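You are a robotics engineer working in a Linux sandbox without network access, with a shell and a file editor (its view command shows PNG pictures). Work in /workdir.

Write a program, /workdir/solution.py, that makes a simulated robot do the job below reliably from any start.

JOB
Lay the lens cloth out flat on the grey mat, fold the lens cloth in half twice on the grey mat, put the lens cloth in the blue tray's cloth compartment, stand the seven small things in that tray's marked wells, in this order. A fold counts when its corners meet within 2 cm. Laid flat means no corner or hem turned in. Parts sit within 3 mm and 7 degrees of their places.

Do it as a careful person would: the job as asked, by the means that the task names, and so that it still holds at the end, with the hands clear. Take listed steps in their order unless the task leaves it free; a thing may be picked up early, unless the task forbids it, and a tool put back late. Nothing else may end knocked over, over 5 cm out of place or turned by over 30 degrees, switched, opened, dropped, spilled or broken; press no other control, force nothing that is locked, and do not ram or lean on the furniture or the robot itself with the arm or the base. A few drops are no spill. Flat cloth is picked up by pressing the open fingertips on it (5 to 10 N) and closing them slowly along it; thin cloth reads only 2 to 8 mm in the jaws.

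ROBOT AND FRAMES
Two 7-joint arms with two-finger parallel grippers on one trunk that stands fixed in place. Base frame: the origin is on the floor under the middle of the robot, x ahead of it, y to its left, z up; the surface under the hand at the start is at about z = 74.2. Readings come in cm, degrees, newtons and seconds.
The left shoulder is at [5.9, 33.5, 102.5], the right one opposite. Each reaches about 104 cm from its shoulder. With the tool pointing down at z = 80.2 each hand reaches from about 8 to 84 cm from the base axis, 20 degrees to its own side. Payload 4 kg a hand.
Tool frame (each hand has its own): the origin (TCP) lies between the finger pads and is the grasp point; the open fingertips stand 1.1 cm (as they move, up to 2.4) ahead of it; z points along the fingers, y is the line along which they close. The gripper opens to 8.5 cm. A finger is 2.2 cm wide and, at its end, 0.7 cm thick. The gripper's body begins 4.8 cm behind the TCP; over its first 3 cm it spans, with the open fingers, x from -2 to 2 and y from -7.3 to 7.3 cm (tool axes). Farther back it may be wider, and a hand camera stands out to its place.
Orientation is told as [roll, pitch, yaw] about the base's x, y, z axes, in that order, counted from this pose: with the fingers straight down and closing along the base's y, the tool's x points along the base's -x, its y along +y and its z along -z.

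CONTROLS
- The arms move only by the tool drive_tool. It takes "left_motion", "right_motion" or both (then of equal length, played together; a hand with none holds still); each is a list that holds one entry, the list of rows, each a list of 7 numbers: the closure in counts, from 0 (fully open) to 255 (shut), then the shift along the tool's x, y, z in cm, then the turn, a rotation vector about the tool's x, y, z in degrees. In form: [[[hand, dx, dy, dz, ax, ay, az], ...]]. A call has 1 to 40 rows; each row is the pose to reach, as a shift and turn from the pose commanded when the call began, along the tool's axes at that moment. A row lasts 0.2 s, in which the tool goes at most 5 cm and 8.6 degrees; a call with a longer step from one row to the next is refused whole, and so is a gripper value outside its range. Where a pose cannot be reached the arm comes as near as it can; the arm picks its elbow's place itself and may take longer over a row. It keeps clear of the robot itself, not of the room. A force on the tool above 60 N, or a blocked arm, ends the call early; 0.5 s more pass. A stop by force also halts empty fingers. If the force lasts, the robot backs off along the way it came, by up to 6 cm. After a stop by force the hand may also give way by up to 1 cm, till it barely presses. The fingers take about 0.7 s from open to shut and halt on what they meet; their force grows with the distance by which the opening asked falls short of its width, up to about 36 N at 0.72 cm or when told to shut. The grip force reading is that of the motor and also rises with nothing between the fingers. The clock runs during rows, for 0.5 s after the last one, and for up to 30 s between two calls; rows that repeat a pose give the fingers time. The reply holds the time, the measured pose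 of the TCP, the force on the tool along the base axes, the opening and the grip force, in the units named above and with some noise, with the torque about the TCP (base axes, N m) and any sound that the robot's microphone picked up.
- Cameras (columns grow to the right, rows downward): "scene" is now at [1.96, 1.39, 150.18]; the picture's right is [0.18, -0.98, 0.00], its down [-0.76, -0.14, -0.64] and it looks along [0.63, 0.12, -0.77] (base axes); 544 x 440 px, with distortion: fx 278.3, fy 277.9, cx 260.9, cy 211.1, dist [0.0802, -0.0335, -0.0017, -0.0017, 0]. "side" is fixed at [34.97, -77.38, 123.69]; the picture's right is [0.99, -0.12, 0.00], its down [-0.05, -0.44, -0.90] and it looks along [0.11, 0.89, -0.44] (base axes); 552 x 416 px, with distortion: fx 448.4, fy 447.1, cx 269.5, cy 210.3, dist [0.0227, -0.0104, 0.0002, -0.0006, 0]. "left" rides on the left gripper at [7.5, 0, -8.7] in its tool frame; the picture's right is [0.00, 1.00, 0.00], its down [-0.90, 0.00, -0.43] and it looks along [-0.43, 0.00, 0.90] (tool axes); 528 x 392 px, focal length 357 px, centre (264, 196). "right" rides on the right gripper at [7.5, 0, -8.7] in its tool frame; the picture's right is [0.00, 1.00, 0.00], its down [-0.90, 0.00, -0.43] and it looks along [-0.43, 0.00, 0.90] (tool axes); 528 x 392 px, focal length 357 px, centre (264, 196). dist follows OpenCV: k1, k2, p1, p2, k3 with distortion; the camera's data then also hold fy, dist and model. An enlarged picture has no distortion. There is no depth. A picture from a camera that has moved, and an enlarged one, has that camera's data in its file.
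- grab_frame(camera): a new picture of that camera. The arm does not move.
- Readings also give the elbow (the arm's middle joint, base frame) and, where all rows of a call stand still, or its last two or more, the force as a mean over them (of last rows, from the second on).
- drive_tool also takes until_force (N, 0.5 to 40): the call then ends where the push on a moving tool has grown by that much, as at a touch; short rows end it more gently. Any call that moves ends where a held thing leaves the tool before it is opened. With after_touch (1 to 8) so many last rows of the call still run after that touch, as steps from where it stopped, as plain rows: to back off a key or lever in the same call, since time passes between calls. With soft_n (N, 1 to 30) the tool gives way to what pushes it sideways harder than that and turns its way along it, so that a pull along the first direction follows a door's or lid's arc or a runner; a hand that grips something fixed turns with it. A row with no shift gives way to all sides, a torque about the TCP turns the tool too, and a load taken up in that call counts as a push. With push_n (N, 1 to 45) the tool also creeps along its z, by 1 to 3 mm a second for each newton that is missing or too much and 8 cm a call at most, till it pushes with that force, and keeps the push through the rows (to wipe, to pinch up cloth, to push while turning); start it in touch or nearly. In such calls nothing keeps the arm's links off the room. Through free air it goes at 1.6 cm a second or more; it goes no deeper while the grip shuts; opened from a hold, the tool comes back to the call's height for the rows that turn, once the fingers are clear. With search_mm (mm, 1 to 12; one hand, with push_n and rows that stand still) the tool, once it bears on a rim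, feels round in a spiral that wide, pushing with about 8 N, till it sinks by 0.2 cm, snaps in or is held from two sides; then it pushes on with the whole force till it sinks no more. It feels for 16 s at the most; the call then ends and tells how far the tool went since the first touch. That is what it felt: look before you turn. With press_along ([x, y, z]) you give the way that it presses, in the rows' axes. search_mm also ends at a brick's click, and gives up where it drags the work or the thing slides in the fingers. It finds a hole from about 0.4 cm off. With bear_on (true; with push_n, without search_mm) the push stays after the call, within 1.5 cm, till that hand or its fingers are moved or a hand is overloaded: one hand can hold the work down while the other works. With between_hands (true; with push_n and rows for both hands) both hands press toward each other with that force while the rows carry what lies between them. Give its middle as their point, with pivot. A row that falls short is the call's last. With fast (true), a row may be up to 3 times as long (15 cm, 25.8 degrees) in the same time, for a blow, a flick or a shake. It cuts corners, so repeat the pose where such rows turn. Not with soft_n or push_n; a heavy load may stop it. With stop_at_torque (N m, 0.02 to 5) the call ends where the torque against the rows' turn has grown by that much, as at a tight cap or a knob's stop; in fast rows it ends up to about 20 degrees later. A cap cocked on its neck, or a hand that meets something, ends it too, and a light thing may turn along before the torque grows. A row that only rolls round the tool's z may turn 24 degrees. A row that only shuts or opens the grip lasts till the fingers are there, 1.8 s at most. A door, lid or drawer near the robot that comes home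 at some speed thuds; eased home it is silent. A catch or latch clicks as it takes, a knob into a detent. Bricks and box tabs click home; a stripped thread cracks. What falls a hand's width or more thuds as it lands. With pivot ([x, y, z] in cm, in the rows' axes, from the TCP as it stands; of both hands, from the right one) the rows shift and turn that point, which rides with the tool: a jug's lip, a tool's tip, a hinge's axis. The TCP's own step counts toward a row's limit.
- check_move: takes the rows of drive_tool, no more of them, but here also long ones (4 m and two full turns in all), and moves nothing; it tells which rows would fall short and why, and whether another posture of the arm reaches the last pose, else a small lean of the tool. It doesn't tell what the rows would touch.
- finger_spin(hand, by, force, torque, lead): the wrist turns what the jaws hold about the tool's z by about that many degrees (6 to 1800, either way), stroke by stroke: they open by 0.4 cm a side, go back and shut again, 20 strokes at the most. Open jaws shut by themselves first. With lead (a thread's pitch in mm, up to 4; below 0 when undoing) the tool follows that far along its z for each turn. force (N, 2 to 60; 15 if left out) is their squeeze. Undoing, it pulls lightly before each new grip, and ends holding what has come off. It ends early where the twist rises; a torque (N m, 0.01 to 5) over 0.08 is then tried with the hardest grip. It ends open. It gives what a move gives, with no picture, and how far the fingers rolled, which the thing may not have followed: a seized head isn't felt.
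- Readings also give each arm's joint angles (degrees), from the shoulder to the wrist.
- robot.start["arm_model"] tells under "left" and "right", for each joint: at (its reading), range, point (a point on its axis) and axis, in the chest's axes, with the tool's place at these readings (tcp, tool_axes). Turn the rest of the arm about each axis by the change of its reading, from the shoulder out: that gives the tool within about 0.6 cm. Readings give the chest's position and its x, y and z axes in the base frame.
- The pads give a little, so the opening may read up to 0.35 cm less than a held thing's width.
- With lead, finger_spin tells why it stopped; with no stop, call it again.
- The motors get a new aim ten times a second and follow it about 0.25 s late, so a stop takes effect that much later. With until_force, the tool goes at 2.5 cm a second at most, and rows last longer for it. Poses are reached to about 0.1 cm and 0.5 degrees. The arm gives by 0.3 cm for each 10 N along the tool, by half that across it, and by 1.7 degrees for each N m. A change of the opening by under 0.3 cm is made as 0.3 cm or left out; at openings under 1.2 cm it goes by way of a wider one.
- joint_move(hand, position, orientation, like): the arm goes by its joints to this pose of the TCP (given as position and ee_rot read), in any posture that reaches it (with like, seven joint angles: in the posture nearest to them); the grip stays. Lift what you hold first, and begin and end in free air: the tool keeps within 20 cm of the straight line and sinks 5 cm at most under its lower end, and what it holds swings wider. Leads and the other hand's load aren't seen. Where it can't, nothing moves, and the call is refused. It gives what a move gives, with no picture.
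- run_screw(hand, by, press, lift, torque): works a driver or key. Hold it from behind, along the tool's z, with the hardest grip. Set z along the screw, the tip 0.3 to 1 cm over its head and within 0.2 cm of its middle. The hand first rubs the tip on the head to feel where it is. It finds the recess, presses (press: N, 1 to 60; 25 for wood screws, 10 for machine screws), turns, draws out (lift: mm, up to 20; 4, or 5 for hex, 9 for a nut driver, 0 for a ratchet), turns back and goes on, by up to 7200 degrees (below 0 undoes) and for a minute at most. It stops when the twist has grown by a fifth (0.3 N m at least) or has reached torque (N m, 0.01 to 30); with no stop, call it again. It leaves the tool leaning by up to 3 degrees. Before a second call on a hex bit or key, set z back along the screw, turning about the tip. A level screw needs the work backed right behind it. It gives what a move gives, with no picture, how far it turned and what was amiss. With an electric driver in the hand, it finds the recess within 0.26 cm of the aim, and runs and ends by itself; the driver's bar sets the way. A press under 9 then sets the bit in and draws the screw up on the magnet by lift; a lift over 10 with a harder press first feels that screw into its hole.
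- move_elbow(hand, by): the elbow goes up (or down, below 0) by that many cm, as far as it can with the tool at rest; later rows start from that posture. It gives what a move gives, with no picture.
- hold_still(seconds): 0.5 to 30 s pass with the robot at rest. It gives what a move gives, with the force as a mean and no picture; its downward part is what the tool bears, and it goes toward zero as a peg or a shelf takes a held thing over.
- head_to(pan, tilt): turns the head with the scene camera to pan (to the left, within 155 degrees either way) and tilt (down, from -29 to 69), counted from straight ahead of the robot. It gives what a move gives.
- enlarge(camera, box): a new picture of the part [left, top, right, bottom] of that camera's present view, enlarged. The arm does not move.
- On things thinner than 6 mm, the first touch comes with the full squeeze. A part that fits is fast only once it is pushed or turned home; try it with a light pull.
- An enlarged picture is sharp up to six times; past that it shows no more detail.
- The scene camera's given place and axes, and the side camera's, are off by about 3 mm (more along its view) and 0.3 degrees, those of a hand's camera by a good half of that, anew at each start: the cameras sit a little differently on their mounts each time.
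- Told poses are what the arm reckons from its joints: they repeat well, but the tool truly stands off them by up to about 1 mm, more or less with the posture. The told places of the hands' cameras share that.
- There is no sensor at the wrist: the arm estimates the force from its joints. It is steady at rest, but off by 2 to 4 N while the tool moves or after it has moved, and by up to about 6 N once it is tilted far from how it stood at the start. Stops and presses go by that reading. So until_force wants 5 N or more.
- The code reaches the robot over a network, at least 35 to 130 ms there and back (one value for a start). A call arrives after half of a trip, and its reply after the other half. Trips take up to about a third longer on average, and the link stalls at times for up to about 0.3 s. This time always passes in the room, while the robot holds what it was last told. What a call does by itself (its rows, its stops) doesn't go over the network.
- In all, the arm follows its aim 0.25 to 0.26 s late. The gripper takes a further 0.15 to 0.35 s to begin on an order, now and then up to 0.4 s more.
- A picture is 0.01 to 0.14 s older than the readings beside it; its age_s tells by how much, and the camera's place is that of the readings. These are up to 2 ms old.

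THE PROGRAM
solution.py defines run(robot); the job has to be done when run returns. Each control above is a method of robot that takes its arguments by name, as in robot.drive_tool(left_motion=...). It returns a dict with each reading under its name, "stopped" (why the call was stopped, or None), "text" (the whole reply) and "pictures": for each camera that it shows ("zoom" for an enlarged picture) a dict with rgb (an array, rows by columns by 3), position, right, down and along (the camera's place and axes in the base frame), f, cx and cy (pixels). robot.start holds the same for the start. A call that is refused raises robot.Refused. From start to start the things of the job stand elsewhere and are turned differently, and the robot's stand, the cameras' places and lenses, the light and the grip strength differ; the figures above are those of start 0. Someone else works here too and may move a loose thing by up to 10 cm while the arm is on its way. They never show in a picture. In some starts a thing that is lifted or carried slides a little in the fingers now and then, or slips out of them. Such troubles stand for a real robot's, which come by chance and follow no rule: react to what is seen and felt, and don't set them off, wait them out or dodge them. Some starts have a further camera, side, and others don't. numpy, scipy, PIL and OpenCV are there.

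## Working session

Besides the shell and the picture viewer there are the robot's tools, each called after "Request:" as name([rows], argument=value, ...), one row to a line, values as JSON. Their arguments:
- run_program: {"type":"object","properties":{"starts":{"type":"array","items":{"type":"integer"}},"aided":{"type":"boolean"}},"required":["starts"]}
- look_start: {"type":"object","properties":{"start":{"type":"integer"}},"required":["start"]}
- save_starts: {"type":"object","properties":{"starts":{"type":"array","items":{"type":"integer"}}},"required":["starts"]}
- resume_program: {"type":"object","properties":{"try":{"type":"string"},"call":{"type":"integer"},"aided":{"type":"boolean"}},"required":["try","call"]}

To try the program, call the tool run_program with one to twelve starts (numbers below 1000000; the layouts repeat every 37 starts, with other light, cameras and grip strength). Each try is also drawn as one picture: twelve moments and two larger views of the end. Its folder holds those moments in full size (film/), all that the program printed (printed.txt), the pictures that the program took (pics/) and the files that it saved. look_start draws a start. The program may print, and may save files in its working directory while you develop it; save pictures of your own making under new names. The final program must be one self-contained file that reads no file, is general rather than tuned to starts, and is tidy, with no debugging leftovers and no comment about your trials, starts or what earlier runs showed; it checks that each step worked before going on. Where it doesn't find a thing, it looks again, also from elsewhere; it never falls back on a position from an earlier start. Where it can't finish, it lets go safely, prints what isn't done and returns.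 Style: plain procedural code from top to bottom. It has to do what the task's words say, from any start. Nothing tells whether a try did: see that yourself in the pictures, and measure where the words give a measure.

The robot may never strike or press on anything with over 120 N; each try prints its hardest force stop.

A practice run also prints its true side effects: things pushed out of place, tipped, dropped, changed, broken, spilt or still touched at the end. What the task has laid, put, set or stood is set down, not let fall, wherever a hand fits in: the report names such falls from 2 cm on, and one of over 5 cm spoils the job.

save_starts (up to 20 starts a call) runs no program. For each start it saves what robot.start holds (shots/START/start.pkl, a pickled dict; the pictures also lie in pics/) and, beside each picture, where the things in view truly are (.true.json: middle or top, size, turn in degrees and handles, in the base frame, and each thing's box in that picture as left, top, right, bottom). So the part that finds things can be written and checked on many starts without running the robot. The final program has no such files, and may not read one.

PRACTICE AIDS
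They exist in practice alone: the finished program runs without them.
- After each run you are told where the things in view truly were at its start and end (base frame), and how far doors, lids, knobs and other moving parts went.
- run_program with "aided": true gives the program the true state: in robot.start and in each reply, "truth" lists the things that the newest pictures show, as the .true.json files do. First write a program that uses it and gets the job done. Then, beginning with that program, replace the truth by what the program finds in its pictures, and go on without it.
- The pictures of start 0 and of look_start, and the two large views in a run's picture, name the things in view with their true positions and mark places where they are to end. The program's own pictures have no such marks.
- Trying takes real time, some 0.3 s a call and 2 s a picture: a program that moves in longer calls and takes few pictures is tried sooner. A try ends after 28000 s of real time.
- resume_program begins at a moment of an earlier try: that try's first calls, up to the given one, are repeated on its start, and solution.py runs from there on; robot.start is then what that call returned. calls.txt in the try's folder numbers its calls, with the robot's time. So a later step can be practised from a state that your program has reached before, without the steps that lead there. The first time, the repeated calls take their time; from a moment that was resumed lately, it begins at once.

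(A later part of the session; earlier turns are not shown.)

```bash
cd /workdir; cat dev/cloth.py
```

```text
# ---------------------------------------------------------------- the cloth: seeing it

def see_cloth():
    """The cloth from above: a mask, its points, its outline and its share of the open size; None if unseen."""
    park()
    for aim in ((0, 8), (0, 40), (0, -30), (0, 8)):
        S["scene"] = photo("scene")
        grid = level_grid(on_bench(5, 0), 65, MAT_TOP, 0.5)
        mask = largest(sample(S["scene"], pinkness(S["scene"]), grid) > 0.5)
        if mask.sum() > 200:
            break
        turn_head(on_bench(*aim))
    else:
        return None
    low, high = grid[mask].min(0), grid[mask].max(0)
    grid = level_grid((low + high) / 2, max(high - low) / 2 + 4, MAT_TOP + 0.2, CELL)
    pic = zoom("scene", S["scene"], [vec(x, y, MAT_TOP) for x in (low[0] - 3, high[0] + 3)
                                     for y in (low[1] - 3, high[1] + 3)])
    mask = ndimage.binary_fill_holes(largest(sample(pic, pinkness(pic), grid) > 0.5))
    edge = max(cv2.findContours(mask.astype(np.uint8), cv2.RETR_EXTERNAL, cv2.CHAIN_APPROX_NONE)[0], key=len)[:, 0]
    points = grid[mask][:, :2]
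    inner = ndimage.binary_erosion(mask, iterations=2).astype(np.float32)
    light = np.log(sample(pic, pic["tone"].sum(-1), grid) + 0.02)
    light = cv2.GaussianBlur(light * inner, (0, 0), 1.5) / (cv2.GaussianBlur(inner, (0, 0), 1.5) + 1e-6)
    relief = 100 * np.maximum(np.hypot(*np.gradient(light)) / CELL * inner - 0.05, 0)
    return dict(pic=pic, mask=mask, grid=grid, points=points, outline=grid[edge[:, 1], edge[:, 0], :2],
                relief=relief[mask], middle=points.mean(0), share=len(points) * CELL ** 2 / CLOTH_SIDE ** 2)


def cloth_tips(cloth):
    """Tips of the outline: their place, the direction into the cloth, their angle and how creased they look."""
    outline, points, tips = cloth["outline"], cloth["points"], []
    near = [points[np.linalg.norm(points - p, axis=1) < 4.5] for p in outline]
    angles = np.array([len(n) for n in near]) * CELL ** 2 / (math.pi * 4.5 ** 2) * 360
    for k in np.argsort(angles):
        if angles[k] < 140 and all(norm(outline[k] - t["p"]) > 6 for t in tips):
            creased = cloth["relief"][np.linalg.norm(points - outline[k], axis=1) < 8].mean()
            tips.append(dict(p=outline[k], inward=unit(near[k].mean(0) - outline[k]), angle=angles[k], creased=creased))
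    return tips


def frame_round(cloth):
    """The corners of the least rectangle round the cloth, keyed by their signs along the bench's x and y."""
    corners = cv2.boxPoints(cv2.minAreaRect(cloth["outline"].astype(np.float32))).astype(float)
    local = from_bench(corners)
    local -= local.mean(0)
    first = np.argmax(local.sum(1))
    order = np.argsort([(heading(q) - heading(local[first]) + 1) % 360 for q in local])
    return dict(zip(((1, 1), (-1, 1), (-1, -1), (1, -1)), corners[order]))


def corner_gaps(cloth):
    return {k: np.linalg.norm(cloth["outline"] - c, axis=1).min() for k, c in frame_round(cloth).items()}


def frame_size(cloth):
    c = frame_round(cloth)
    return vec(norm(c[1, 1] - c[-1, 1]), norm(c[1, 1] - c[1, -1]))


def side_middle(frame, side):
    return np.mean([c for k, c in frame.items() if np.dot(k, side) > 0], axis=0)


def side_flaws(cloth, side):
    """How creased the cloth looks along one side, and how much is missing at that side's corners."""
    frame = frame_round(cloth)
    middle = side_middle(frame, side)
    strip = (middle - cloth["points"]) @ unit(middle - cloth["middle"]) < 6
    return cloth["relief"][strip].mean() + sum(gap for k, gap in corner_gaps(cloth).items() if np.dot(k, side) > 0)


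def is_flat(cloth):
    return cloth["share"] > 0.945 and min(frame_size(cloth)) > 29.1 and max(corner_gaps(cloth).values()) < 1.3


# ---------------------------------------------------------------- the cloth: handling it

def press_height(opening, lean):
    """The TCP's height when the fingertips rest on the cloth."""
    a = math.radians(norm(lean))
    return MAT_TOP + 0.13 + tip_ahead(opening) * math.cos(a) + 1.0 * math.sin(a)


def corner_pose(spot, lean, opening):
    """The TCP's place when the lower corners of the leaning fingertips touch the cloth at spot."""
    a = math.radians(norm(lean))
    return vec(spot + (1.05 * math.cos(a) - tip_ahead(opening) * math.sin(a)) * unit(lean), press_height(opening, lean))


def plan_pinch(hand, xy, closing, partner=None, turn=0.0, aside=0.0):
    """A pose to pinch at xy, closing near the given heading, with the wrist tilted aside from the partner hand."""
    p, plans = vec(xy, 76.5), []
    for off in (0, 15, -15, 30, -30, 45, -45, 60, -60, 75, -75, 90):
        for flip in (0, 180):
            yaw = wrist_yaw(hand, p, closing + off - 90 + flip)
            wanted = aside and aside * toward(yaw) @ unit(partner - xy)
            leans = [a * toward(yaw) for a in sorted(range(-40, 41, 2), key=lambda a: abs(a - wanted))]
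            lean = next((a for a in leans if not overreach(hand, p + 2 * UP, a)), None)
            if lean is None or abs(swing(hand, p, yaw)) > WRIST_SWING:
                continue
            cost = abs(off) + 1.5 * norm(lean - wanted * toward(yaw)) + aside + max(abs(swing(hand, p, yaw + turn)) - 135, 0)
            cost += 200 * max(1 - gripper_gap(p, tool_axes(yaw, lean), PINCH_OPENING, obstacles()), 0)
            cost += 100 * max(-21.3 - from_bench(xy)[0], 0)
            if partner is not None and toward(yaw) @ unit(partner - xy) < -0.3:
                cost += 30 + 10 * max(27 - norm(partner - xy), 0)
            plans.append(dict(xy=xy, yaw=yaw, lean=lean, cost=cost))
    return min(plans, key=lambda plan: plan["cost"], default=dict(cost=1e4))


def hover(plans, opening):
    """Brings the hands from above to just over their planned places."""
    move({h: [dict(p=vec(pos(h)[:2], max(pos(h)[2], 92))),
              dict(p=vec(plan["xy"], 92), yaw=plan["yaw"], lean=plan["lean"], opening=opening)]
          for h, plan in plans.items()})
    move({h: [dict(p=vec(plan["xy"], 78.5), lean=plan["lean"])] for h, plan in plans.items()}, rest=1)


def pinch(plans, opening=PINCH_OPENING):
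    """Presses the open fingertips on the cloth, shuts them and lifts a little; tells which hands hold it."""
    hover(plans, opening)
    move({h: [dict(p=vec(plan["xy"], press_height(opening, plan["lean"]) + 0.1), step=1)] for h, plan in plans.items()})
    play({h: [(pos(h), axes(h), g) for g in (opening,) * 4 + (0,)] for h in plans}, push_n=8)
    move({h: [dict(p=pos(h) + 3 * UP, step=1.5)] for h in plans}, rest=2)
    return holding(plans)


def holding(hands):
    return [h for h in hands if width(h) > 0.06]


def let_go(hands):
    """Lowers the hands to the mat, opens them and lifts them clear."""
    move({h: [dict(p=vec(pos(h)[:2], 77.5), step=2)] for h in hands})
    move({h: [dict(opening=4)] for h in hands}, rest=3)
    move({h: [dict(p=pos(h) + 10 * UP, step=3)] for h in hands})


def easy_yaw(hand, p, yaw):
    """The nearest yaw that the wrist can keep at p."""
    turned = swing(hand, p, yaw)
    return yaw - turned + np.clip(turned, -WRIST_SWING, WRIST_SWING)


def lay(ends, way, path):
    """Lays the hanging cloth down along way; path holds (distance short of each hand's end, height) pairs."""
    def stop(h, back, z):
        p = vec(ends[h] - back * way, z)
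        return dict(p=p, step=2.5, lean=(0, 0), yaw=easy_yaw(h, p, attitude(h)[0]))

    move({h: [stop(h, *path[0])] for h in ends}, rest=3)
    move({h: [stop(h, *point) for point in path[1:]] for h in ends})
    let_go(ends)


def lay_with_one(hand):
    """Lifts the cloth right off the bench with one hand and draws it out slantwise over the mat."""
    here = from_bench(pos(hand))
    stops = [vec(on_bench(here[0] + 2, here[1] - 4 * np.sign(here[1])), 88), vec(on_bench(0.7 * here[0], 0), 106)]
    go(hand, *[dict(p=p, step=3, lean=(0, 0), yaw=easy_yaw(hand, p, attitude(hand)[0])) for p in stops])
    way = toward(S["yaw"] + 50)
    lay({hand: S["mat"] + 17 * way}, way, ((42, 118), (40, 110), (31, 99), (19, 88), (8, 80), (0, 77.5)))
    return -way


def lay_with_two(plans, turn, way, end):
    """Lifts the cloth by two pinches, swings them square to the bench, stretches it and lays it down."""
    middle, line = (pos("left") + pos("right"))[:2] / 2, (pos("left") - pos("right"))[:2]
    span, across = norm(line) - 1, toward(S["yaw"] + 90)
    routes = {h: [] for h in HANDS}
    for t in np.linspace(0, 1, 6):
        for h in HANDS:
            xy = middle + t * (S["mat"] - middle) + SIDE[h] * span / 2 * toward(heading(line) + t * turn)
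            p = vec(xy, 97 + 11 * min(2 * t, 1))
            routes[h].append(dict(p=p, step=3, lean=(0, 0), yaw=easy_yaw(h, p, plans[h]["yaw"] + t * turn)))
    move(routes, rest=2)
    if len(holding(HANDS)) == 2:
        move({h: [dict(p=vec(S["mat"] + SIDE[h] * min(span + 12, 35) / 2 * across, 108), step=0.5)] for h in HANDS},
             until_force=5)
        span = norm(pos("left") - pos("right")) - 0.6
    ends = {h: on_bench(way * end, SIDE[h] * min(span, 32) / 2) for h in HANDS}
    lay(ends, way * toward(S["yaw"]), ((38, 105), (36, 100), (27, 92), (16, 84), (7, 79), (0, 77.5)))
    return -way * toward(S["yaw"])


def plan_press(hand, xy, partner, shift):
    """A pose to press shut fingertips on the cloth at xy and to draw them along by shift."""
    places = [vec(xy, 76.7), vec(xy + shift, 76.7)]

    def cost(yaw):
        gap = min(gripper_gap(p, tool_axes(yaw, lean_to_reach(hand, p)), 0, obstacles()) for p in places)
        turned = max(abs(swing(hand, p, yaw)) for p in places)
        return abs(wrap(yaw - heading(partner - xy))) + 200 * max(1 - gap, 0) + 9 * max(turned - 150, 0)

    yaw = min((wrist_yaw(hand, places[0], heading(partner - xy) + off) for off in range(-90, 91, 30)), key=cost)
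    lean = max((lean_to_reach(hand, p + 2 * UP) for p in places), key=norm)
    return dict(xy=xy - 2.4 * np.radians(lean), yaw=yaw, lean=lean, shift=shift, cost=cost(yaw) + 2 * norm(lean))


def drag(spots, shifts):
    """Presses both hands' shut fingertips on the cloth and draws it along the mat."""
    options = [{h: plan_press(h, spots[k], spots[1 - k], shifts[k]) for k, h in enumerate(pair)}
               for pair in (HANDS, HANDS[::-1])]
    plans = min(options, key=lambda plans: sum(p["cost"] for p in plans.values()) + 30 * max(21 - arms_apart(plans), 0))
    hover(plans, 0)
    for h in HANDS:
        go(h, dict(p=pos(h) - 4 * UP, step=0.5), until_force=5)
    move({h: [dict(p=pos(h) - 0.1 * UP), dict(p=pos(h) + vec(plan["shift"], -0.1), step=1)] for h, plan in plans.items()})
    move({h: [dict(p=pos(h) + 10 * UP)] for h in HANDS})


def drag_side(cloth, side, least):
    """Draws one side (a sign along the bench's x or y) outward to its place on the mat, and by least at any rate."""
    frame = frame_round(cloth)
    keys = [k for k in frame if np.dot(k, side) > 0]
    spots = [spot_inside(cloth, frame[k], 1.2) for k in keys]
    out = np.mean([from_bench(frame[k]) @ side for k in keys])
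    reach = min(max(CLOTH_SIDE / 2, out + least), MAT_HALF + (2 if side[0] else 1))
    goals = [on_bench(*(reach * vec(side) + (CLOTH_SIDE / 2 + 0.2) * (vec(k) - side))) for k in keys]
    shifts = [goal - frame[k] for k, goal in zip(keys, goals)]
    line = unit(spots[0] - spots[1])
    sideways = (shifts[0] + shifts[1]) / 2 @ line
    drag(spots, [s - (sideways - np.clip(sideways, -0.3 * least, 0.3 * least)) * line for s in shifts])


def spot_inside(cloth, corner, margin):
    """The point nearest to corner that lies that far inside the outline."""
    inner = cloth["grid"][ndimage.distance_transform_edt(cloth["mask"]) * CELL > margin][:, :2]
    return inner[np.argmin(np.linalg.norm(inner - corner, axis=1))]


# ---------------------------------------------------------------- the cloth: laying it out flat

def plan_two(cloth, trailing, attempt):
    """The best two tips to take, one of them on the side that trailed: the ends of a hem if one shows."""
    pairs, options = list(itertools.permutations(cloth_tips(cloth), 2)), []
    last = (cloth["outline"] @ trailing).max()
    widest = max(pairs, key=lambda pair: norm(pair[0]["p"] - pair[1]["p"]), default=())
    diagonal = [t["p"] for t in widest if norm(widest[0]["p"] - widest[1]["p"]) > 34]
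    for a, b in pairs:
        line = a["p"] - b["p"]
        length, turn = norm(line), wrap(S["yaw"] + 90 - heading(line))
        behind = sorted(last - t["p"] @ trailing for t in (a, b))
        if length < 20 or abs(turn) > 105 or behind[0] > (5 if cloth["share"] < 0.6 else 40):
            continue
        body = left_of(unit(line)) * np.sign((cloth["middle"] - a["p"]) @ left_of(line))
        hem = ((cloth["outline"] - a["p"]) @ body).min() > (-5 if diagonal else -3.3) and length < 33.5
        grips = {}
        for h, tip in (("left", a), ("right", b)):
            xy = tip["p"] + (3.1, 3.7, 2.7)[attempt % 3] * tip["inward"]
            closing = heading(body) + (0, 0, 90)[attempt % 3] + (0 if hem else 45)
            apex = all(norm(tip["p"] - p) > 9 for p in diagonal) if diagonal else last - tip["p"] @ trailing < 5
            if hem and apex and (0.36 if diagonal else 0.42) < cloth["share"] < 0.58 and tip["angle"] > 68 and length > 23.5:
                xy, closing = xy + 5 * tip["inward"], heading(tip["inward"]) + 90
            elif hem and cloth["share"] > 0.6 and (length < 27.5 or tip["creased"] > 4):
                xy = xy + 2 * body
            grips[h] = (xy, closing)
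        for aside in (0, 20):
            plans = {h: plan_pinch(h, *grips[h], grips[OTHER[h]][0], turn, aside) for h in HANDS}
            cost = sum(plan["cost"] for plan in plans.values()) / 8
            if cost < 30 and arms_apart(plans) > 16.5 and norm(grips["left"][0] - grips["right"][0]) > 14:
                cost += sum(t["angle"] / 25 + min(t["creased"], 12) / 3 for t in (a, b)) + abs(turn) / 20
                cost += behind[0] / 2 + behind[1] / 4 + (1.5 * abs(length - 30) - 25 if hem else abs(length - 33))
                way = -1 if hem and toward(heading(body) + turn) @ toward(S["yaw"]) > 0 else 1
                end = 17 if hem else np.clip(60 - norm(S["mat"]), 4, 12)
                options.append(dict(plans=plans, turn=turn, way=way, end=end, cost=cost))
                break
    return min(options, key=lambda option: option["cost"], default=None)


def plan_one(cloth, pull, attempt):
    """A hand and a pinch near the end of the cloth that lies farthest along pull."""
    options = []
    for tip in cloth_tips(cloth):
        for inset in (3.2, 4.5, 6.5):
            xy = tip["p"] + (inset + attempt % 3 * 0.6) * tip["inward"]
            for h in S["hands"]:
                plan = plan_pinch(h, xy, heading(tip["inward"]) + (45, -45, 90)[attempt % 3])
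                cost = plan["cost"] / 8 + inset - (tip["p"] - cloth["middle"]) @ pull + tip["angle"] / 20
                options.append((cost + norm(xy - SHOULDER[h][:2]) / 10, h, plan))
    return min(options, key=lambda option: option[0])[1:]


def is_in_place(cloth):
    frame = frame_round(cloth)
    turn = wrap(heading(frame[1, 1] - frame[-1, 1]) - S["yaw"])
    return abs(turn) < 6 and abs(from_bench(np.array(list(frame.values())))).max() < MAT_HALF - 0.8


def smooth_out(cloth, trailing):
    """Draws a nearly open cloth away from its flawed sides, which rolls out what is tucked under them."""
    tried, ahead = [], trailing @ toward(S["yaw"])
    for _ in range(8):
        short, off = CLOTH_SIDE - 0.3 - frame_size(cloth), from_bench(cloth["middle"])
        if is_flat(cloth) and is_in_place(cloth):
            break
        options = []
        for side in ((1, 0), (-1, 0), (0, 1), (0, -1)):
            missing, flaws = max(np.abs(side) @ short, 0), side_flaws(cloth, -vec(side))
            if is_flat(cloth):
                options.append((-off @ side, side, 1.0))
            elif side not in tried and (missing > 0.5 or max(corner_gaps(cloth).values()) > 1.3 and flaws > 2.5):
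                if missing < 2 or flaws > 2.5 or side[0] * ahead > 0 or side[1]:
                    options.append((2 * missing + min(flaws, 6) / 2 + 2 * side[0] * ahead, side, 2 * missing + 3))
        if not options:
            break
        _, side, length = max(options)
        before = cloth["share"]
        drag_side(cloth, vec(side), length)
        cloth = see_cloth()
        if cloth is None or cloth["share"] < 0.68:
            break
        tried, ahead = [side] + (tried if cloth["share"] < before + 0.015 else []), ahead * (not side[0])
    return cloth


def lay_flat(trailing):
    """Works the cloth open until it lies flat and square on the mat; gives its last view, or None."""
    best, attempt, missed = 0.0, 0, False
    for _ in range(24):
        cloth = see_cloth()
        if cloth and cloth["share"] > 0.68 and max(frame_size(cloth)) < 33 and not missed:
            cloth = smooth_out(cloth, trailing)
        if cloth is None or is_flat(cloth) and is_in_place(cloth):
            return cloth
        attempt, best = (0, cloth["share"]) if cloth["share"] > best + 0.02 else (attempt + 1, best)
        on_mat = abs(from_bench(cloth["middle"])[1]) < 15
        two = on_mat and plan_two(cloth, trailing, attempt)
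        pull = trailing if on_mat else unit(S["mat"] - cloth["middle"])
        plans = two["plans"] if two else dict([plan_one(cloth, pull, attempt)])
        missed = len(pinch(plans)) < len(plans)
        if missed:
            let_go(plans)
        else:
            trailing = lay_with_two(plans, two["turn"], two["way"], two["end"]) if two else lay_with_one(*plans)
    return None
```

```bash
cd /workdir; cat dev/fold.py dev/dfold.py dev/b1.py dev/dbg.py dev/dcloth.py
```

```text
# ---------------------------------------------------------------- the cloth: folding it

FOLD_OPENING = 6.6


def outline_beyond(cloth, spot, out):
    """The outline's outermost point on the line through spot along out."""
    near = cloth["outline"][abs((cloth["outline"] - spot) @ left_of(out)) < 1.2]
    return spot + ((near - spot) @ out).max() * out


def edge_of(cloth, side):
    """The middle of one side of the outline (a sign along the bench's x or y), and the way out of it."""
    frame = frame_round(cloth)
    out = unit(side_middle(frame, vec(side)) - side_middle(frame, -vec(side)))
    tips = [cloth["outline"][np.argmax(cloth["outline"] @ (out + sign * left_of(out)))] for sign in (1, -1)]
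    return outline_beyond(cloth, np.mean(tips, axis=0), out), out


def has_size(cloth, deep, wide):
    """Whether the cloth fills a rectangle of about that size along the bench's x and y."""
    if cloth is None:
        return False
    more = frame_size(cloth) - (deep, wide)
    return -1.6 < more.min() and more.max() < 2.4 and cloth["share"] * CLOTH_SIDE ** 2 > 0.88 * deep * wide


def lay_doubled(ends, way, leans, tilt):
    """Lays the cloth that hangs doubled from both hands down along way, the fold last, and lets it go."""
    def stop(h, back, z, share):
        p = vec(ends[h] - back * way, z)
        return dict(p=p, step=2.2, lean=leans[h] - share * tilt * way, yaw=easy_yaw(h, p, attitude(h)[0]))

    move({h: [stop(h, 20, 92, 0)] for h in HANDS}, rest=3)
    move({h: [stop(h, *point) for point in ((19, 89.5, 0.2), (13, 85.5, 0.5), (7, 81.5, 0.8), (3, 78.7, 1), (0, 77.4, 1))]
          for h in HANDS})
    move({h: [dict(opening=3.0)] for h in HANDS}, rest=3)
    move({h: [dict(p=pos(h) - 5 * axes(h)[:, 2], step=1.5), dict(p=pos(h) - 5 * axes(h)[:, 2] + 8 * UP)] for h in HANDS})


def fold_once(cloth):
    """Lifts the cloth by the middles of its side hems and lays it down doubled, with its hems toward the robot."""
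    edges = {h: edge_of(cloth, (0, SIDE[h])) for h in HANDS}
    spots = {h: edge - 1.5 * out for h, (edge, out) in edges.items()}
    across = unit(spots["left"] - spots["right"])
    plans = {h: plan_pinch(h, spots[h], heading(across) + 90, spots[OTHER[h]]) for h in HANDS}
    if len(pinch(plans, FOLD_OPENING)) < 2:
        return let_go(HANDS)
    move({h: [dict(p=vec(spots[h], 92), lean=(0, 0), step=2)] for h in HANDS})
    move({h: [dict(p=pos(h) + vec(2.5 * SIDE[h] * across, 0), step=0.4)] for h in HANDS}, until_force=5)
    half = norm(pos("left") - pos("right")) / 2 - 0.2
    x, y = np.clip(51 - S["mat"][0], -2.0, 12), np.clip(-S["mat"][1] / 4, -1.0, 2.5)
    lay_doubled({h: on_bench(x, y + SIDE[h] * half) for h in HANDS}, toward(S["yaw"]), {h: vec(0, 0) for h in HANDS}, 25)


def corner_view(hand, corner, inward, slant):
    """An enlarged picture into the corner of the folded cloth from outside, at a slant (as a tangent)."""
    p = vec(corner[:2] + (7.5 - 22.5 * slant) * inward, 88)
    yaw = easy_yaw(hand, p, wrist_yaw(hand, p, heading(inward)))
    p = vec(corner[:2] + (7.5 - 22.5 * slant) * toward(yaw), 88)
    rise(hand, 88)
    go(hand, dict(p=p, yaw=yaw, lean=(0, 0), opening=FULL_OPENING), rest=2)
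    return zoom(hand, photo(hand), level_grid(corner[:2] + 3 * inward, 4.5, corner[2], 9))


def touch_down(hand, z):
    """Lowers the fingertips till they press on something that is no higher than z."""
    for _ in range(3):
        go(hand, dict(p=pos(hand) - 3 * UP, step=0.4), until_force=5)
        if pos(hand)[2] - tip_ahead(S["opening"][hand]) < z + 0.1 * norm(attitude(hand)[1]):
            break
    go(hand, dict(p=pos(hand) - 0.08 * UP))


def stroke(hand, xy, shift):
    """Sets the shut fingertips down on the top layer at xy and draws it along by shift."""
    plan = plan_press(hand, xy, xy + toward(bearing(hand, xy) - 90 * SIDE[hand]), shift)
    go(hand, dict(p=vec(plan["xy"], 86), yaw=plan["yaw"], lean=plan["lean"], opening=0),
       dict(p=vec(plan["xy"], 78.6), lean=plan["lean"], step=3), rest=1)
    touch_down(hand, MAT_TOP + 1.1)
    go(hand, dict(p=pos(hand) + vec(shift, 0), step=0.6), rest=1)
    go(hand, dict(p=pos(hand) + 2 * UP, step=1), dict(p=vec(pos(hand)[:2], 86)))


def edge_plan(hand, spot, inward, pitch):
    """The pose that sets the outer corners of both fingertips on spot, leaning inward by as much of pitch as is in reach."""
    def plan(degrees):
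        a = math.radians(degrees)
        p = vec(spot + (1.05 * math.cos(a) - tip_ahead(FOLD_OPENING) * math.sin(a)) * inward, press_height(FOLD_OPENING, degrees))
        return dict(p=p, xy=p[:2], yaw=wrist_yaw(hand, p, heading(inward)), lean=degrees * inward, pitch=degrees)

    return min(map(plan, range(-4, 31)), key=lambda q: abs(q["pitch"] - pitch) + 9 * abs(overreach(hand, q["p"], q["lean"])))


def stand_over(hand, plan, height):
    go(hand, dict(p=plan["p"] + height * UP, yaw=plan["yaw"], lean=plan["lean"], step=2), rest=1)


def darkest_line(dark):
    """Per column, the row of the smooth line that gathers most of dark; and how far it stands out from other lines."""
    ahead, behind = dark.copy(), dark.copy()
    for k in range(1, dark.shape[1]):
        ahead[:, k] += ndimage.maximum_filter1d(ahead[:, k - 1], 7)
        behind[:, -1 - k] += ndimage.maximum_filter1d(behind[:, -k], 7)
    through = ahead + behind - dark
    return through.argmax(0), (through.max() / dark.shape[1]) / (1.5 * np.median(abs(dark)))


def see_hems(hand, hem, inward):
    """Looks into the doubled cloth's open side; gives, for both fingertips, the outline's place and the upper hem's depth."""
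    along, depth = np.arange(-6, 6, 0.05) + 0.025, np.arange(-2.5, 2.5, 0.03)
    line = np.c_[hem + along[:, None] * left_of(inward), np.full(len(along), MAT_TOP + 0.15)]
    pic = zoom(hand, photo(hand), [line[[0, -1]] + vec(d * inward, 0) for d in (-2, 4)])
    outline = depth[np.argmax(sample(pic, pinkness(pic), line + depth[:, None, None] * vec(inward, 0)) > 0.5, axis=0)]
    line += ndimage.gaussian_filter1d(outline, 5, mode="nearest")[:, None] * vec(inward, 0)
    light = np.log(sample(pic, pic["tone"].sum(-1), line + (depth[:, None, None] + 2.65) * vec(inward, 0)) + 0.02)
    dark = ndimage.gaussian_filter1d(light.reshape(len(depth), -1, 10).mean(-1), 1.3, axis=0, order=2, mode="nearest")
    rows, strength = darkest_line(dark[4:110])
    return line[[47, 192], :2], (depth[rows[[4, 19]] + 4] + 2.65) * (strength > 2.2)


def bare_lower_hem(hand, hem, inward):
    """Rakes the upper hem's middle back till the lower one shows by a strip; gives the pose to pinch both, or None."""
    for _ in range(6):
        stand_over(hand, edge_plan(hand, hem + 1.5 * inward, inward, 22), 5)
        ends, margins = see_hems(hand, hem, inward)
        hem, inward = ends.mean(0), left_of(unit(ends[0] - ends[1]))
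        pitch = max(edge_plan(hand, hem, inward, 22)["pitch"], 10)
        bare = 0.32 / math.tan(math.radians(pitch))
        if margins.min() > bare + 0.15 and margins.mean() < bare + 1.0:
            upper = ends + margins[:, None] * inward
            return edge_plan(hand, upper.mean(0) - bare * inward, left_of(unit(upper[0] - upper[1])), pitch)
        shift = bare + 0.65 - margins.min() if margins.min() <= bare + 0.15 else bare + 0.3 - margins.mean()
        stand_over(hand, edge_plan(hand, hem + (margins.max() + 1.0) * inward, inward, 0), 1.2)
        touch_down(hand, MAT_TOP + 0.6)
        go(hand, dict(p=pos(hand) + vec(shift * inward, 0), step=0.5), rest=1)
        go(hand, dict(p=pos(hand) + 2 * UP, step=1))
    return None


def press_and_shut(plans):
    move({h: [dict(p=plan["p"] + 1.5 * UP, yaw=plan["yaw"], lean=plan["lean"], step=2), dict(p=plan["p"] + 0.15 * UP, step=1)]
          for h, plan in plans.items()}, rest=1)
    play({h: [(pos(h), axes(h), g) for g in (FOLD_OPENING,) * 4 + (0,)] for h in plans}, push_n=8)
    move({h: [dict(p=pos(h) + 0.3 * UP, step=1)] for h in plans})


def fold_again(cloth):
    """Lifts the doubled cloth by the middles of its hems and of its fold and lays it down in four, toward the tray."""
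    (hem, out), (crease, beyond) = edge_of(cloth, (-1, 0)), edge_of(cloth, (1, 0))
    hover({"right": edge_plan("right", hem, -out, 22)}, FOLD_OPENING)
    plans = {"right": bare_lower_hem("right", hem, -out)}
    if plans["right"] is None:
        return
    plans["left"] = edge_plan("left", crease - V["bite"] * beyond, -beyond, V["lean"])
    plans["left"]["p"][2] += 0.1
    hover({"left": plans["left"]}, FOLD_OPENING)
    if V["both"]:
        press_and_shut(plans)
    else:
        for h in ("right", "left"):
            press_and_shut({h: plans[h]})
    spots, leans = {h: pos(h)[:2] for h in HANDS}, {h: plans[h]["lean"] for h in HANDS}
    move({h: [dict(p=vec(spots[h], 81), lean=leans[h], step=1.2)] for h in HANDS}, rest=1)
    if len(holding(HANDS)) < 2:
        return let_go(HANDS)
    move({h: [dict(p=vec(spots[h], 92), lean=leans[h], step=2)] for h in HANDS})
    way = toward(S["yaw"] - 90)
    shift = (5 - (spots["right"] - S["mat"]) @ way) * way
    lay_doubled({h: spots[h] + shift for h in HANDS}, way, leans, 15)


def scoop(hand, edge, inward):
    """Pins the folded cloth with one finger while the other sweeps its last fold up against it: all layers are held."""
    opening = 6.8
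    xy = edge + (opening / 2 - 0.7) * inward
    yaw = min((wrist_yaw(hand, xy, heading(inward) + quarter) for quarter in (90, -90)), key=lambda y: abs(swing(hand, xy, y)))
    hover({hand: dict(xy=xy, yaw=yaw, lean=4 * inward)}, opening)
    go(hand, dict(p=vec(xy, MAT_TOP + 0.4 + tip_ahead(opening)), step=1))
    gaps = vec([opening] * 3, np.linspace(opening, 1.5, 11), [1.5] * 3)
    play({hand: [(pos(hand) + vec((opening - g) / 2 * inward, 0), axes(hand), g * (k < 14)) for k, g in enumerate(gaps)]},
         push_n=8)


def carry_to_tray(cloth):
    """Takes the folded cloth by its last fold, trails it over the tray's wall and lays it in the compartment."""
    hand, (edge, out), way = "right", edge_of(cloth, (0, -1)), toward(S["tray"][2] - 90)
    scoop(hand, edge - 2.2 * left_of(out), -out)
    yaw = attitude(hand)[0] + wrap(heading(way) - heading(out))
    go(hand, dict(p=vec(pos(hand)[:2] + 2 * out, 80), lean=-10 * out, step=1.5), rest=1)
    if not holding([hand]):
        return let_go([hand])
    goal = in_tray(*COMPARTMENT) - 1.4 * left_of(way)
    path = ((-15, 83, 10), (-7, 83, 10), (-1, 81, 10), (3.8, 78.8, 15))
    go(hand, *[dict(p=vec(goal + s * way, z), yaw=yaw, lean=-lean * way, step=1.5) for s, z, lean in path], turn=5)
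    go(hand, dict(opening=4), rest=3)
    go(hand, dict(p=pos(hand) - 4 * axes(hand)[:, 2], step=1.5), dict(p=pos(hand) + 10 * UP))
V=dict(both=1,bite=0.6,lean=18)
def tc():
    photo("scene"); return np.array(truth("lens cloth")[0]["own_corners"])
def tcs(tag,c=None):
    c=tc() if c is None else c; l=from_bench(c); o=S["order"]; l0=l[o[0]]
    mark(tag,l0.round(1),str(np.c_[l-l0,c[:,2]-74.3][o].round(1).tolist()).replace(" ",""),"P",norm(l[o[0]]-l[o[1]]),norm(l[o[2]]-l[o[3]]),"XY",round(max(norm(a-b) for a in l for b in l),2),"top",truth("lens cloth")[0]["top_z"])
def flat_order():
    """B right, T right, B left, T left"""
    l=from_bench(tc()); m=l.mean(0)
    S["order"]=[int(np.flatnonzero(((l[:,0]>m[0])==a)&((l[:,1]>m[1])==b))[0]) for b in (False,True) for a in (True,False)]
def keepim(tag,pic,extra=None):
    S["ns"]=S.get("ns",0)+1; im=pic["rgb"][...,::-1].copy(); T=truth("lens cloth")
    if T and "order" in S:
        for k,q in enumerate(project(pic,np.array(T[0]["own_corners"])[S["order"]])): cv2.circle(im,tuple(q.round().astype(int).tolist()),3,((0,255,0),(0,255,255),(255,255,0),(255,0,0))[k],1)
    cv2.putText(im,"%d %s"%(S["ns"],tag),(3,18),0,0.6,(0,255,255),2); cv2.imwrite("s%02d.png"%S["ns"],im)
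    dump("P%02d"%S["ns"],dict(tag=tag,pic={k:v for k,v in pic.items() if k!="tone"},white=np.median((pic["rgb"]/np.maximum(pic["tone"],1e-6))[::9,::9].reshape(-1,3),0),mat=S["mat"],yaw=S["yaw"],true=np.array(T[0]["own_corners"])[S["order"]] if T and "order" in S else None,extra=extra))
_zoom=zoom
def zoom(camera,pic,points):
    S["z"]=_zoom(camera,pic,points); return S["z"]
_dl=darkest_line
def darkest_line(d):
    r=_dl(d); S["strength"]=r[1]; return r
def _hems(r,hand,hem,inward):
    print("   hems",from_bench(r[0]).round(2).tolist(),r[1],"strength",S["strength"]); keepim("hem %s"%r[1].round(2),S["z"],(hem,inward))
wrapf("see_hems",_hems)
wrapf("corner_view",lambda r,h,c,i,s:keepim("corner "+h,r,(c,i,s)))
wrapf("press_and_shut",lambda r,ps:[print("   shut",h,"w",width(h),"pitch",p["pitch"],"lean",attitude(h)[1].round(),"err",(pos(h)-p["p"]).round(1)) for h,p in ps.items()] and tcs("  shut"))
wrapf("scoop",lambda r,h,*a:print("   scoop w",width(h)) or tcs("  scooped"))
wrapf("stroke",lambda r,h,xy,s:tcs("  stroke %s %s"%(h[0],s.round(1))))
wrapf("touch_down",lambda r,h,z:print("      touch",h[0],"tip z",pos(h)[2]-tip_ahead(S["opening"][h]),"F",S["now"][h+"_ft_force"],attitude(h)[1].round()))
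_ld=lay_doubled
def lay_doubled(ends,*a):
    tcs("  hung"); print("      w",[width(h) for h in HANDS],round(norm(pos("left")-pos("right")),1)); _ld(ends,*a)
def square_true():
    for n in range(4):
        c=tc()[S["order"]]; offs={"right":(c[1]-c[0])[:2],"left":(c[3]-c[2])[:2]}
        for h,k in (("right",0),("left",2)):
            if n==0 or h==last: corner_view(h,vec(c[k,:2],74.35),toward(S["yaw"]-45*SIDE[h]),0.8)
        last=h=max(HANDS,key=lambda h:norm(offs[h]))
        if norm(offs[h])<0.55 or n==3: break
        stroke(h,c[1 if h=="right" else 3,:2]+3*toward(S["yaw"]-45*SIDE[h]),-offs[h])
def align_true(hand,slant):
    for n in range(3):
        c=tc()[S["order"]]; d=toward(S["yaw"]-45); corner_view(hand,c.mean(0),d,slant)
        off=c[3,:2]-c[:3,:2].mean(0)
        if max(norm((a-b)[:2]) for a in c for b in c)<(1.7 if hand=='left' else 1.3) or norm(off)<0.6 or n==2: break
        stroke(hand,c[3,:2]+3*d,-off)
def folds(cloth):
    flat_order(); tcs("FLAT %s"%V); keepim("flat",cloth["pic"])
    fold_once(cloth); folds2()
def folds2():
    cloth=see_cloth(); tcs("FOLD1 %s %s"%(has_size(cloth,15,30),frame_size(cloth).round(1))); keepim("fold1",cloth["pic"])
    if max(abs(frame_size(cloth)-(15,30)))>4: return
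    square_true(); folds3()
def folds3():
    cloth=see_cloth(); tcs("SQUARED %s"%frame_size(cloth).round(1))
    fold_again(cloth); cloth=see_cloth(); tcs("FOLD2 %s %s"%(has_size(cloth,15,15),frame_size(cloth).round(1))); keepim("fold2",cloth["pic"])
    if max(frame_size(cloth))>20: return
    align_true("left",0.8); cloth=see_cloth(); tcs("ALIGNED")
    carry_to_tray(cloth); cloth=see_cloth(); tcs("TRAY %s"%frame_size(cloth).round(1)); keepim("tray",cloth["pic"])
    align_true("right",0.4); tcs("END")
CAP=1500
def run(robot):
    begin(robot); find_bench(); mark("bench",S["mat"],S["yaw"],S["hands"])
    try:
        find_tray(); survey([k for k,t in THINGS.items() for w in t["wells"]])
        cloth=lay_flat(-toward(S["yaw"]))
        globals()["CAP"]=1e9
        if cloth: folds(cloth)
    except Late: mark("late")
    park()


import pickle, time, builtins
LOG=open("log.txt","w")
def print(*a):
    builtins.print(*[np.round(x,2) if isinstance(x,(np.ndarray,float)) else x for x in a], file=LOG, flush=True)
def dump(name, obj):
    pickle.dump(obj, open(name + ".pkl", "wb"))
def truth(name):
    return [t for t in S.get("truth",{}).values() if t["name"] == name]
def st(tag, h="left"):
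    n=S["now"]; y,l=attitude(h)
    print(tag, h[0], n["t"], n[h+"_position"], round(y), l.round(), "F", n[h+"_ft_force"], "w", n[h+"_grip_width"], n[h+"_grasp_force"], (n["stopped"] or "")[:90])
class Spy:
    def __init__(s, r): s.r=r; s.start=r.start; s.Refused=r.Refused; s.n=0; S["t0"]=time.time()
    def __getattr__(s, name):
        def call(**k):
            s.n+=1
            r=getattr(s.r,name)(**k)
            ts=r.get("truth") or []
            if ts and name in ("grab_frame","enlarge"):
                old={k:t for k,t in S.get("truth",{}).items() if t["name"] not in {u["name"] for u in ts}}
                S["truth"]={**old,**{(t["name"],i):t for i,t in enumerate(ts)}}
            extra=[x[:200] for x in r["text"].split("\n") if x and not x.startswith(("t:","left","right","chest","head","stopped"))]
            extra=[x for x in extra if not x.startswith("stops so far")]
            if name not in ("grab_frame","enlarge") and (extra or r.get("stopped")) and "as much as was asked" not in (r.get("stopped") or ""): print("    #%d"%s.n, name, (r.get("stopped") or "")[:110], *extra)
            return r
        return call
_begin=begin
def begin(robot): _begin(Spy(robot))
def mark(*a): print("#%d t=%.0f rt=%.0f"%(S["robot"].n,S["now"]["t"],time.time()-S["t0"]),*a)
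def corners():
    return np.array(truth("lens cloth")[0]["own_corners"])[:,:2]
def wait(s):
    return note(S["robot"].hold_still(seconds=s))
class Late(Exception): pass
CAP=1100
def late():
    if time.time()-S["t0"]>CAP: raise Late()
def wrapf(name, after):
    f=globals()[name]
    def g(*a,**k):
        r=f(*a,**k); after(r,*a,**k); return r
    globals()[name]=g
def _seen(c):
    if c is None: mark("no cloth"); return
    t=truth("lens cloth"); S["k"]=S.get("k",0)+1; S["last"]=c
    mark("see",S["k"],"share",c["share"],"size",frame_size(c),"gaps",vec(list(corner_gaps(c).values())),*((t[0]["lies_open"],np.round(from_bench(corners()),1).tolist()) if t else ()))
    S["vc"]=on_bench(0,3 if from_bench(c["middle"])[1]>-20 else -25); g=level_grid(S["vc"],33,MAT_TOP,0.2); S["im"]=sample(c["pic"],c["pic"]["rgb"],g)
    if t:
        for q in corners(): cv2.circle(S["im"],px(q),3,(0,255,0),1)
    cv2.putText(S["im"],"%d #%d %.2f"%(S["k"],S["robot"].n,c["share"]),(3,14),0,0.5,(255,255,0),1); save()
    dump("c%02d"%S["k"],({k:v for k,v in c["pic"].items() if k!="tone"},S["white"]["scene"],S["mat"],S["yaw"],t)); late()
def px(q): return tuple(int(v) for v in ((S["vc"]+33-q)/0.2)[::-1])
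def save(): cv2.imwrite("v%02d.png"%S["k"],S["im"][...,::-1])
wrapf("see_cloth",_seen)
def _pinched(r,plans,*a,**k):
    for h,p in plans.items():
        d=toward(p["yaw"]+90)*2.7; cv2.line(S["im"],px(p["xy"]-d),px(p["xy"]+d),(0,255,255) if h=="left" else (255,255,0),2 if h in r else 1)
        print("   pinch",h,from_bench(p["xy"]),round(p["yaw"]),p["lean"],"cost",round(p.get("cost",0)),"w",width(h),"err",norm(pos(h)[:2]-p["xy"]))
    save()
wrapf("pinch",_pinched)
wrapf("lay_with_two",lambda r,p,*a:print("   two:",*a))
wrapf("drag",lambda r,c,s:print("   drag",from_bench(np.array(c)).round(1).tolist(),np.round(s,1).tolist()))
_lay=lay
def lay(hands,*a):
    print("   lay",[width(h) for h in hands],norm(pos("left")-pos("right"))); _lay(hands,*a)

def spread():
    c=np.array(truth("lens cloth")[0]["own_corners"]); return vec([norm(c[i]-c[j]) for i,j in ((0,1),(1,2),(2,3),(3,0),(0,2),(1,3))])
def hung0():
    p=zoom("scene",S["scene"],[vec(pos(h)[:2]+d,z) for h in HANDS for z in (73,93) for d in (vec(0,8),vec(0,-8))])
    cv2.imwrite("h%02d.png"%S["k"],p["rgb"][...,::-1]); print("   hung",[width(h) for h in HANDS],truth("lens cloth")[0]["own_corners"])
```

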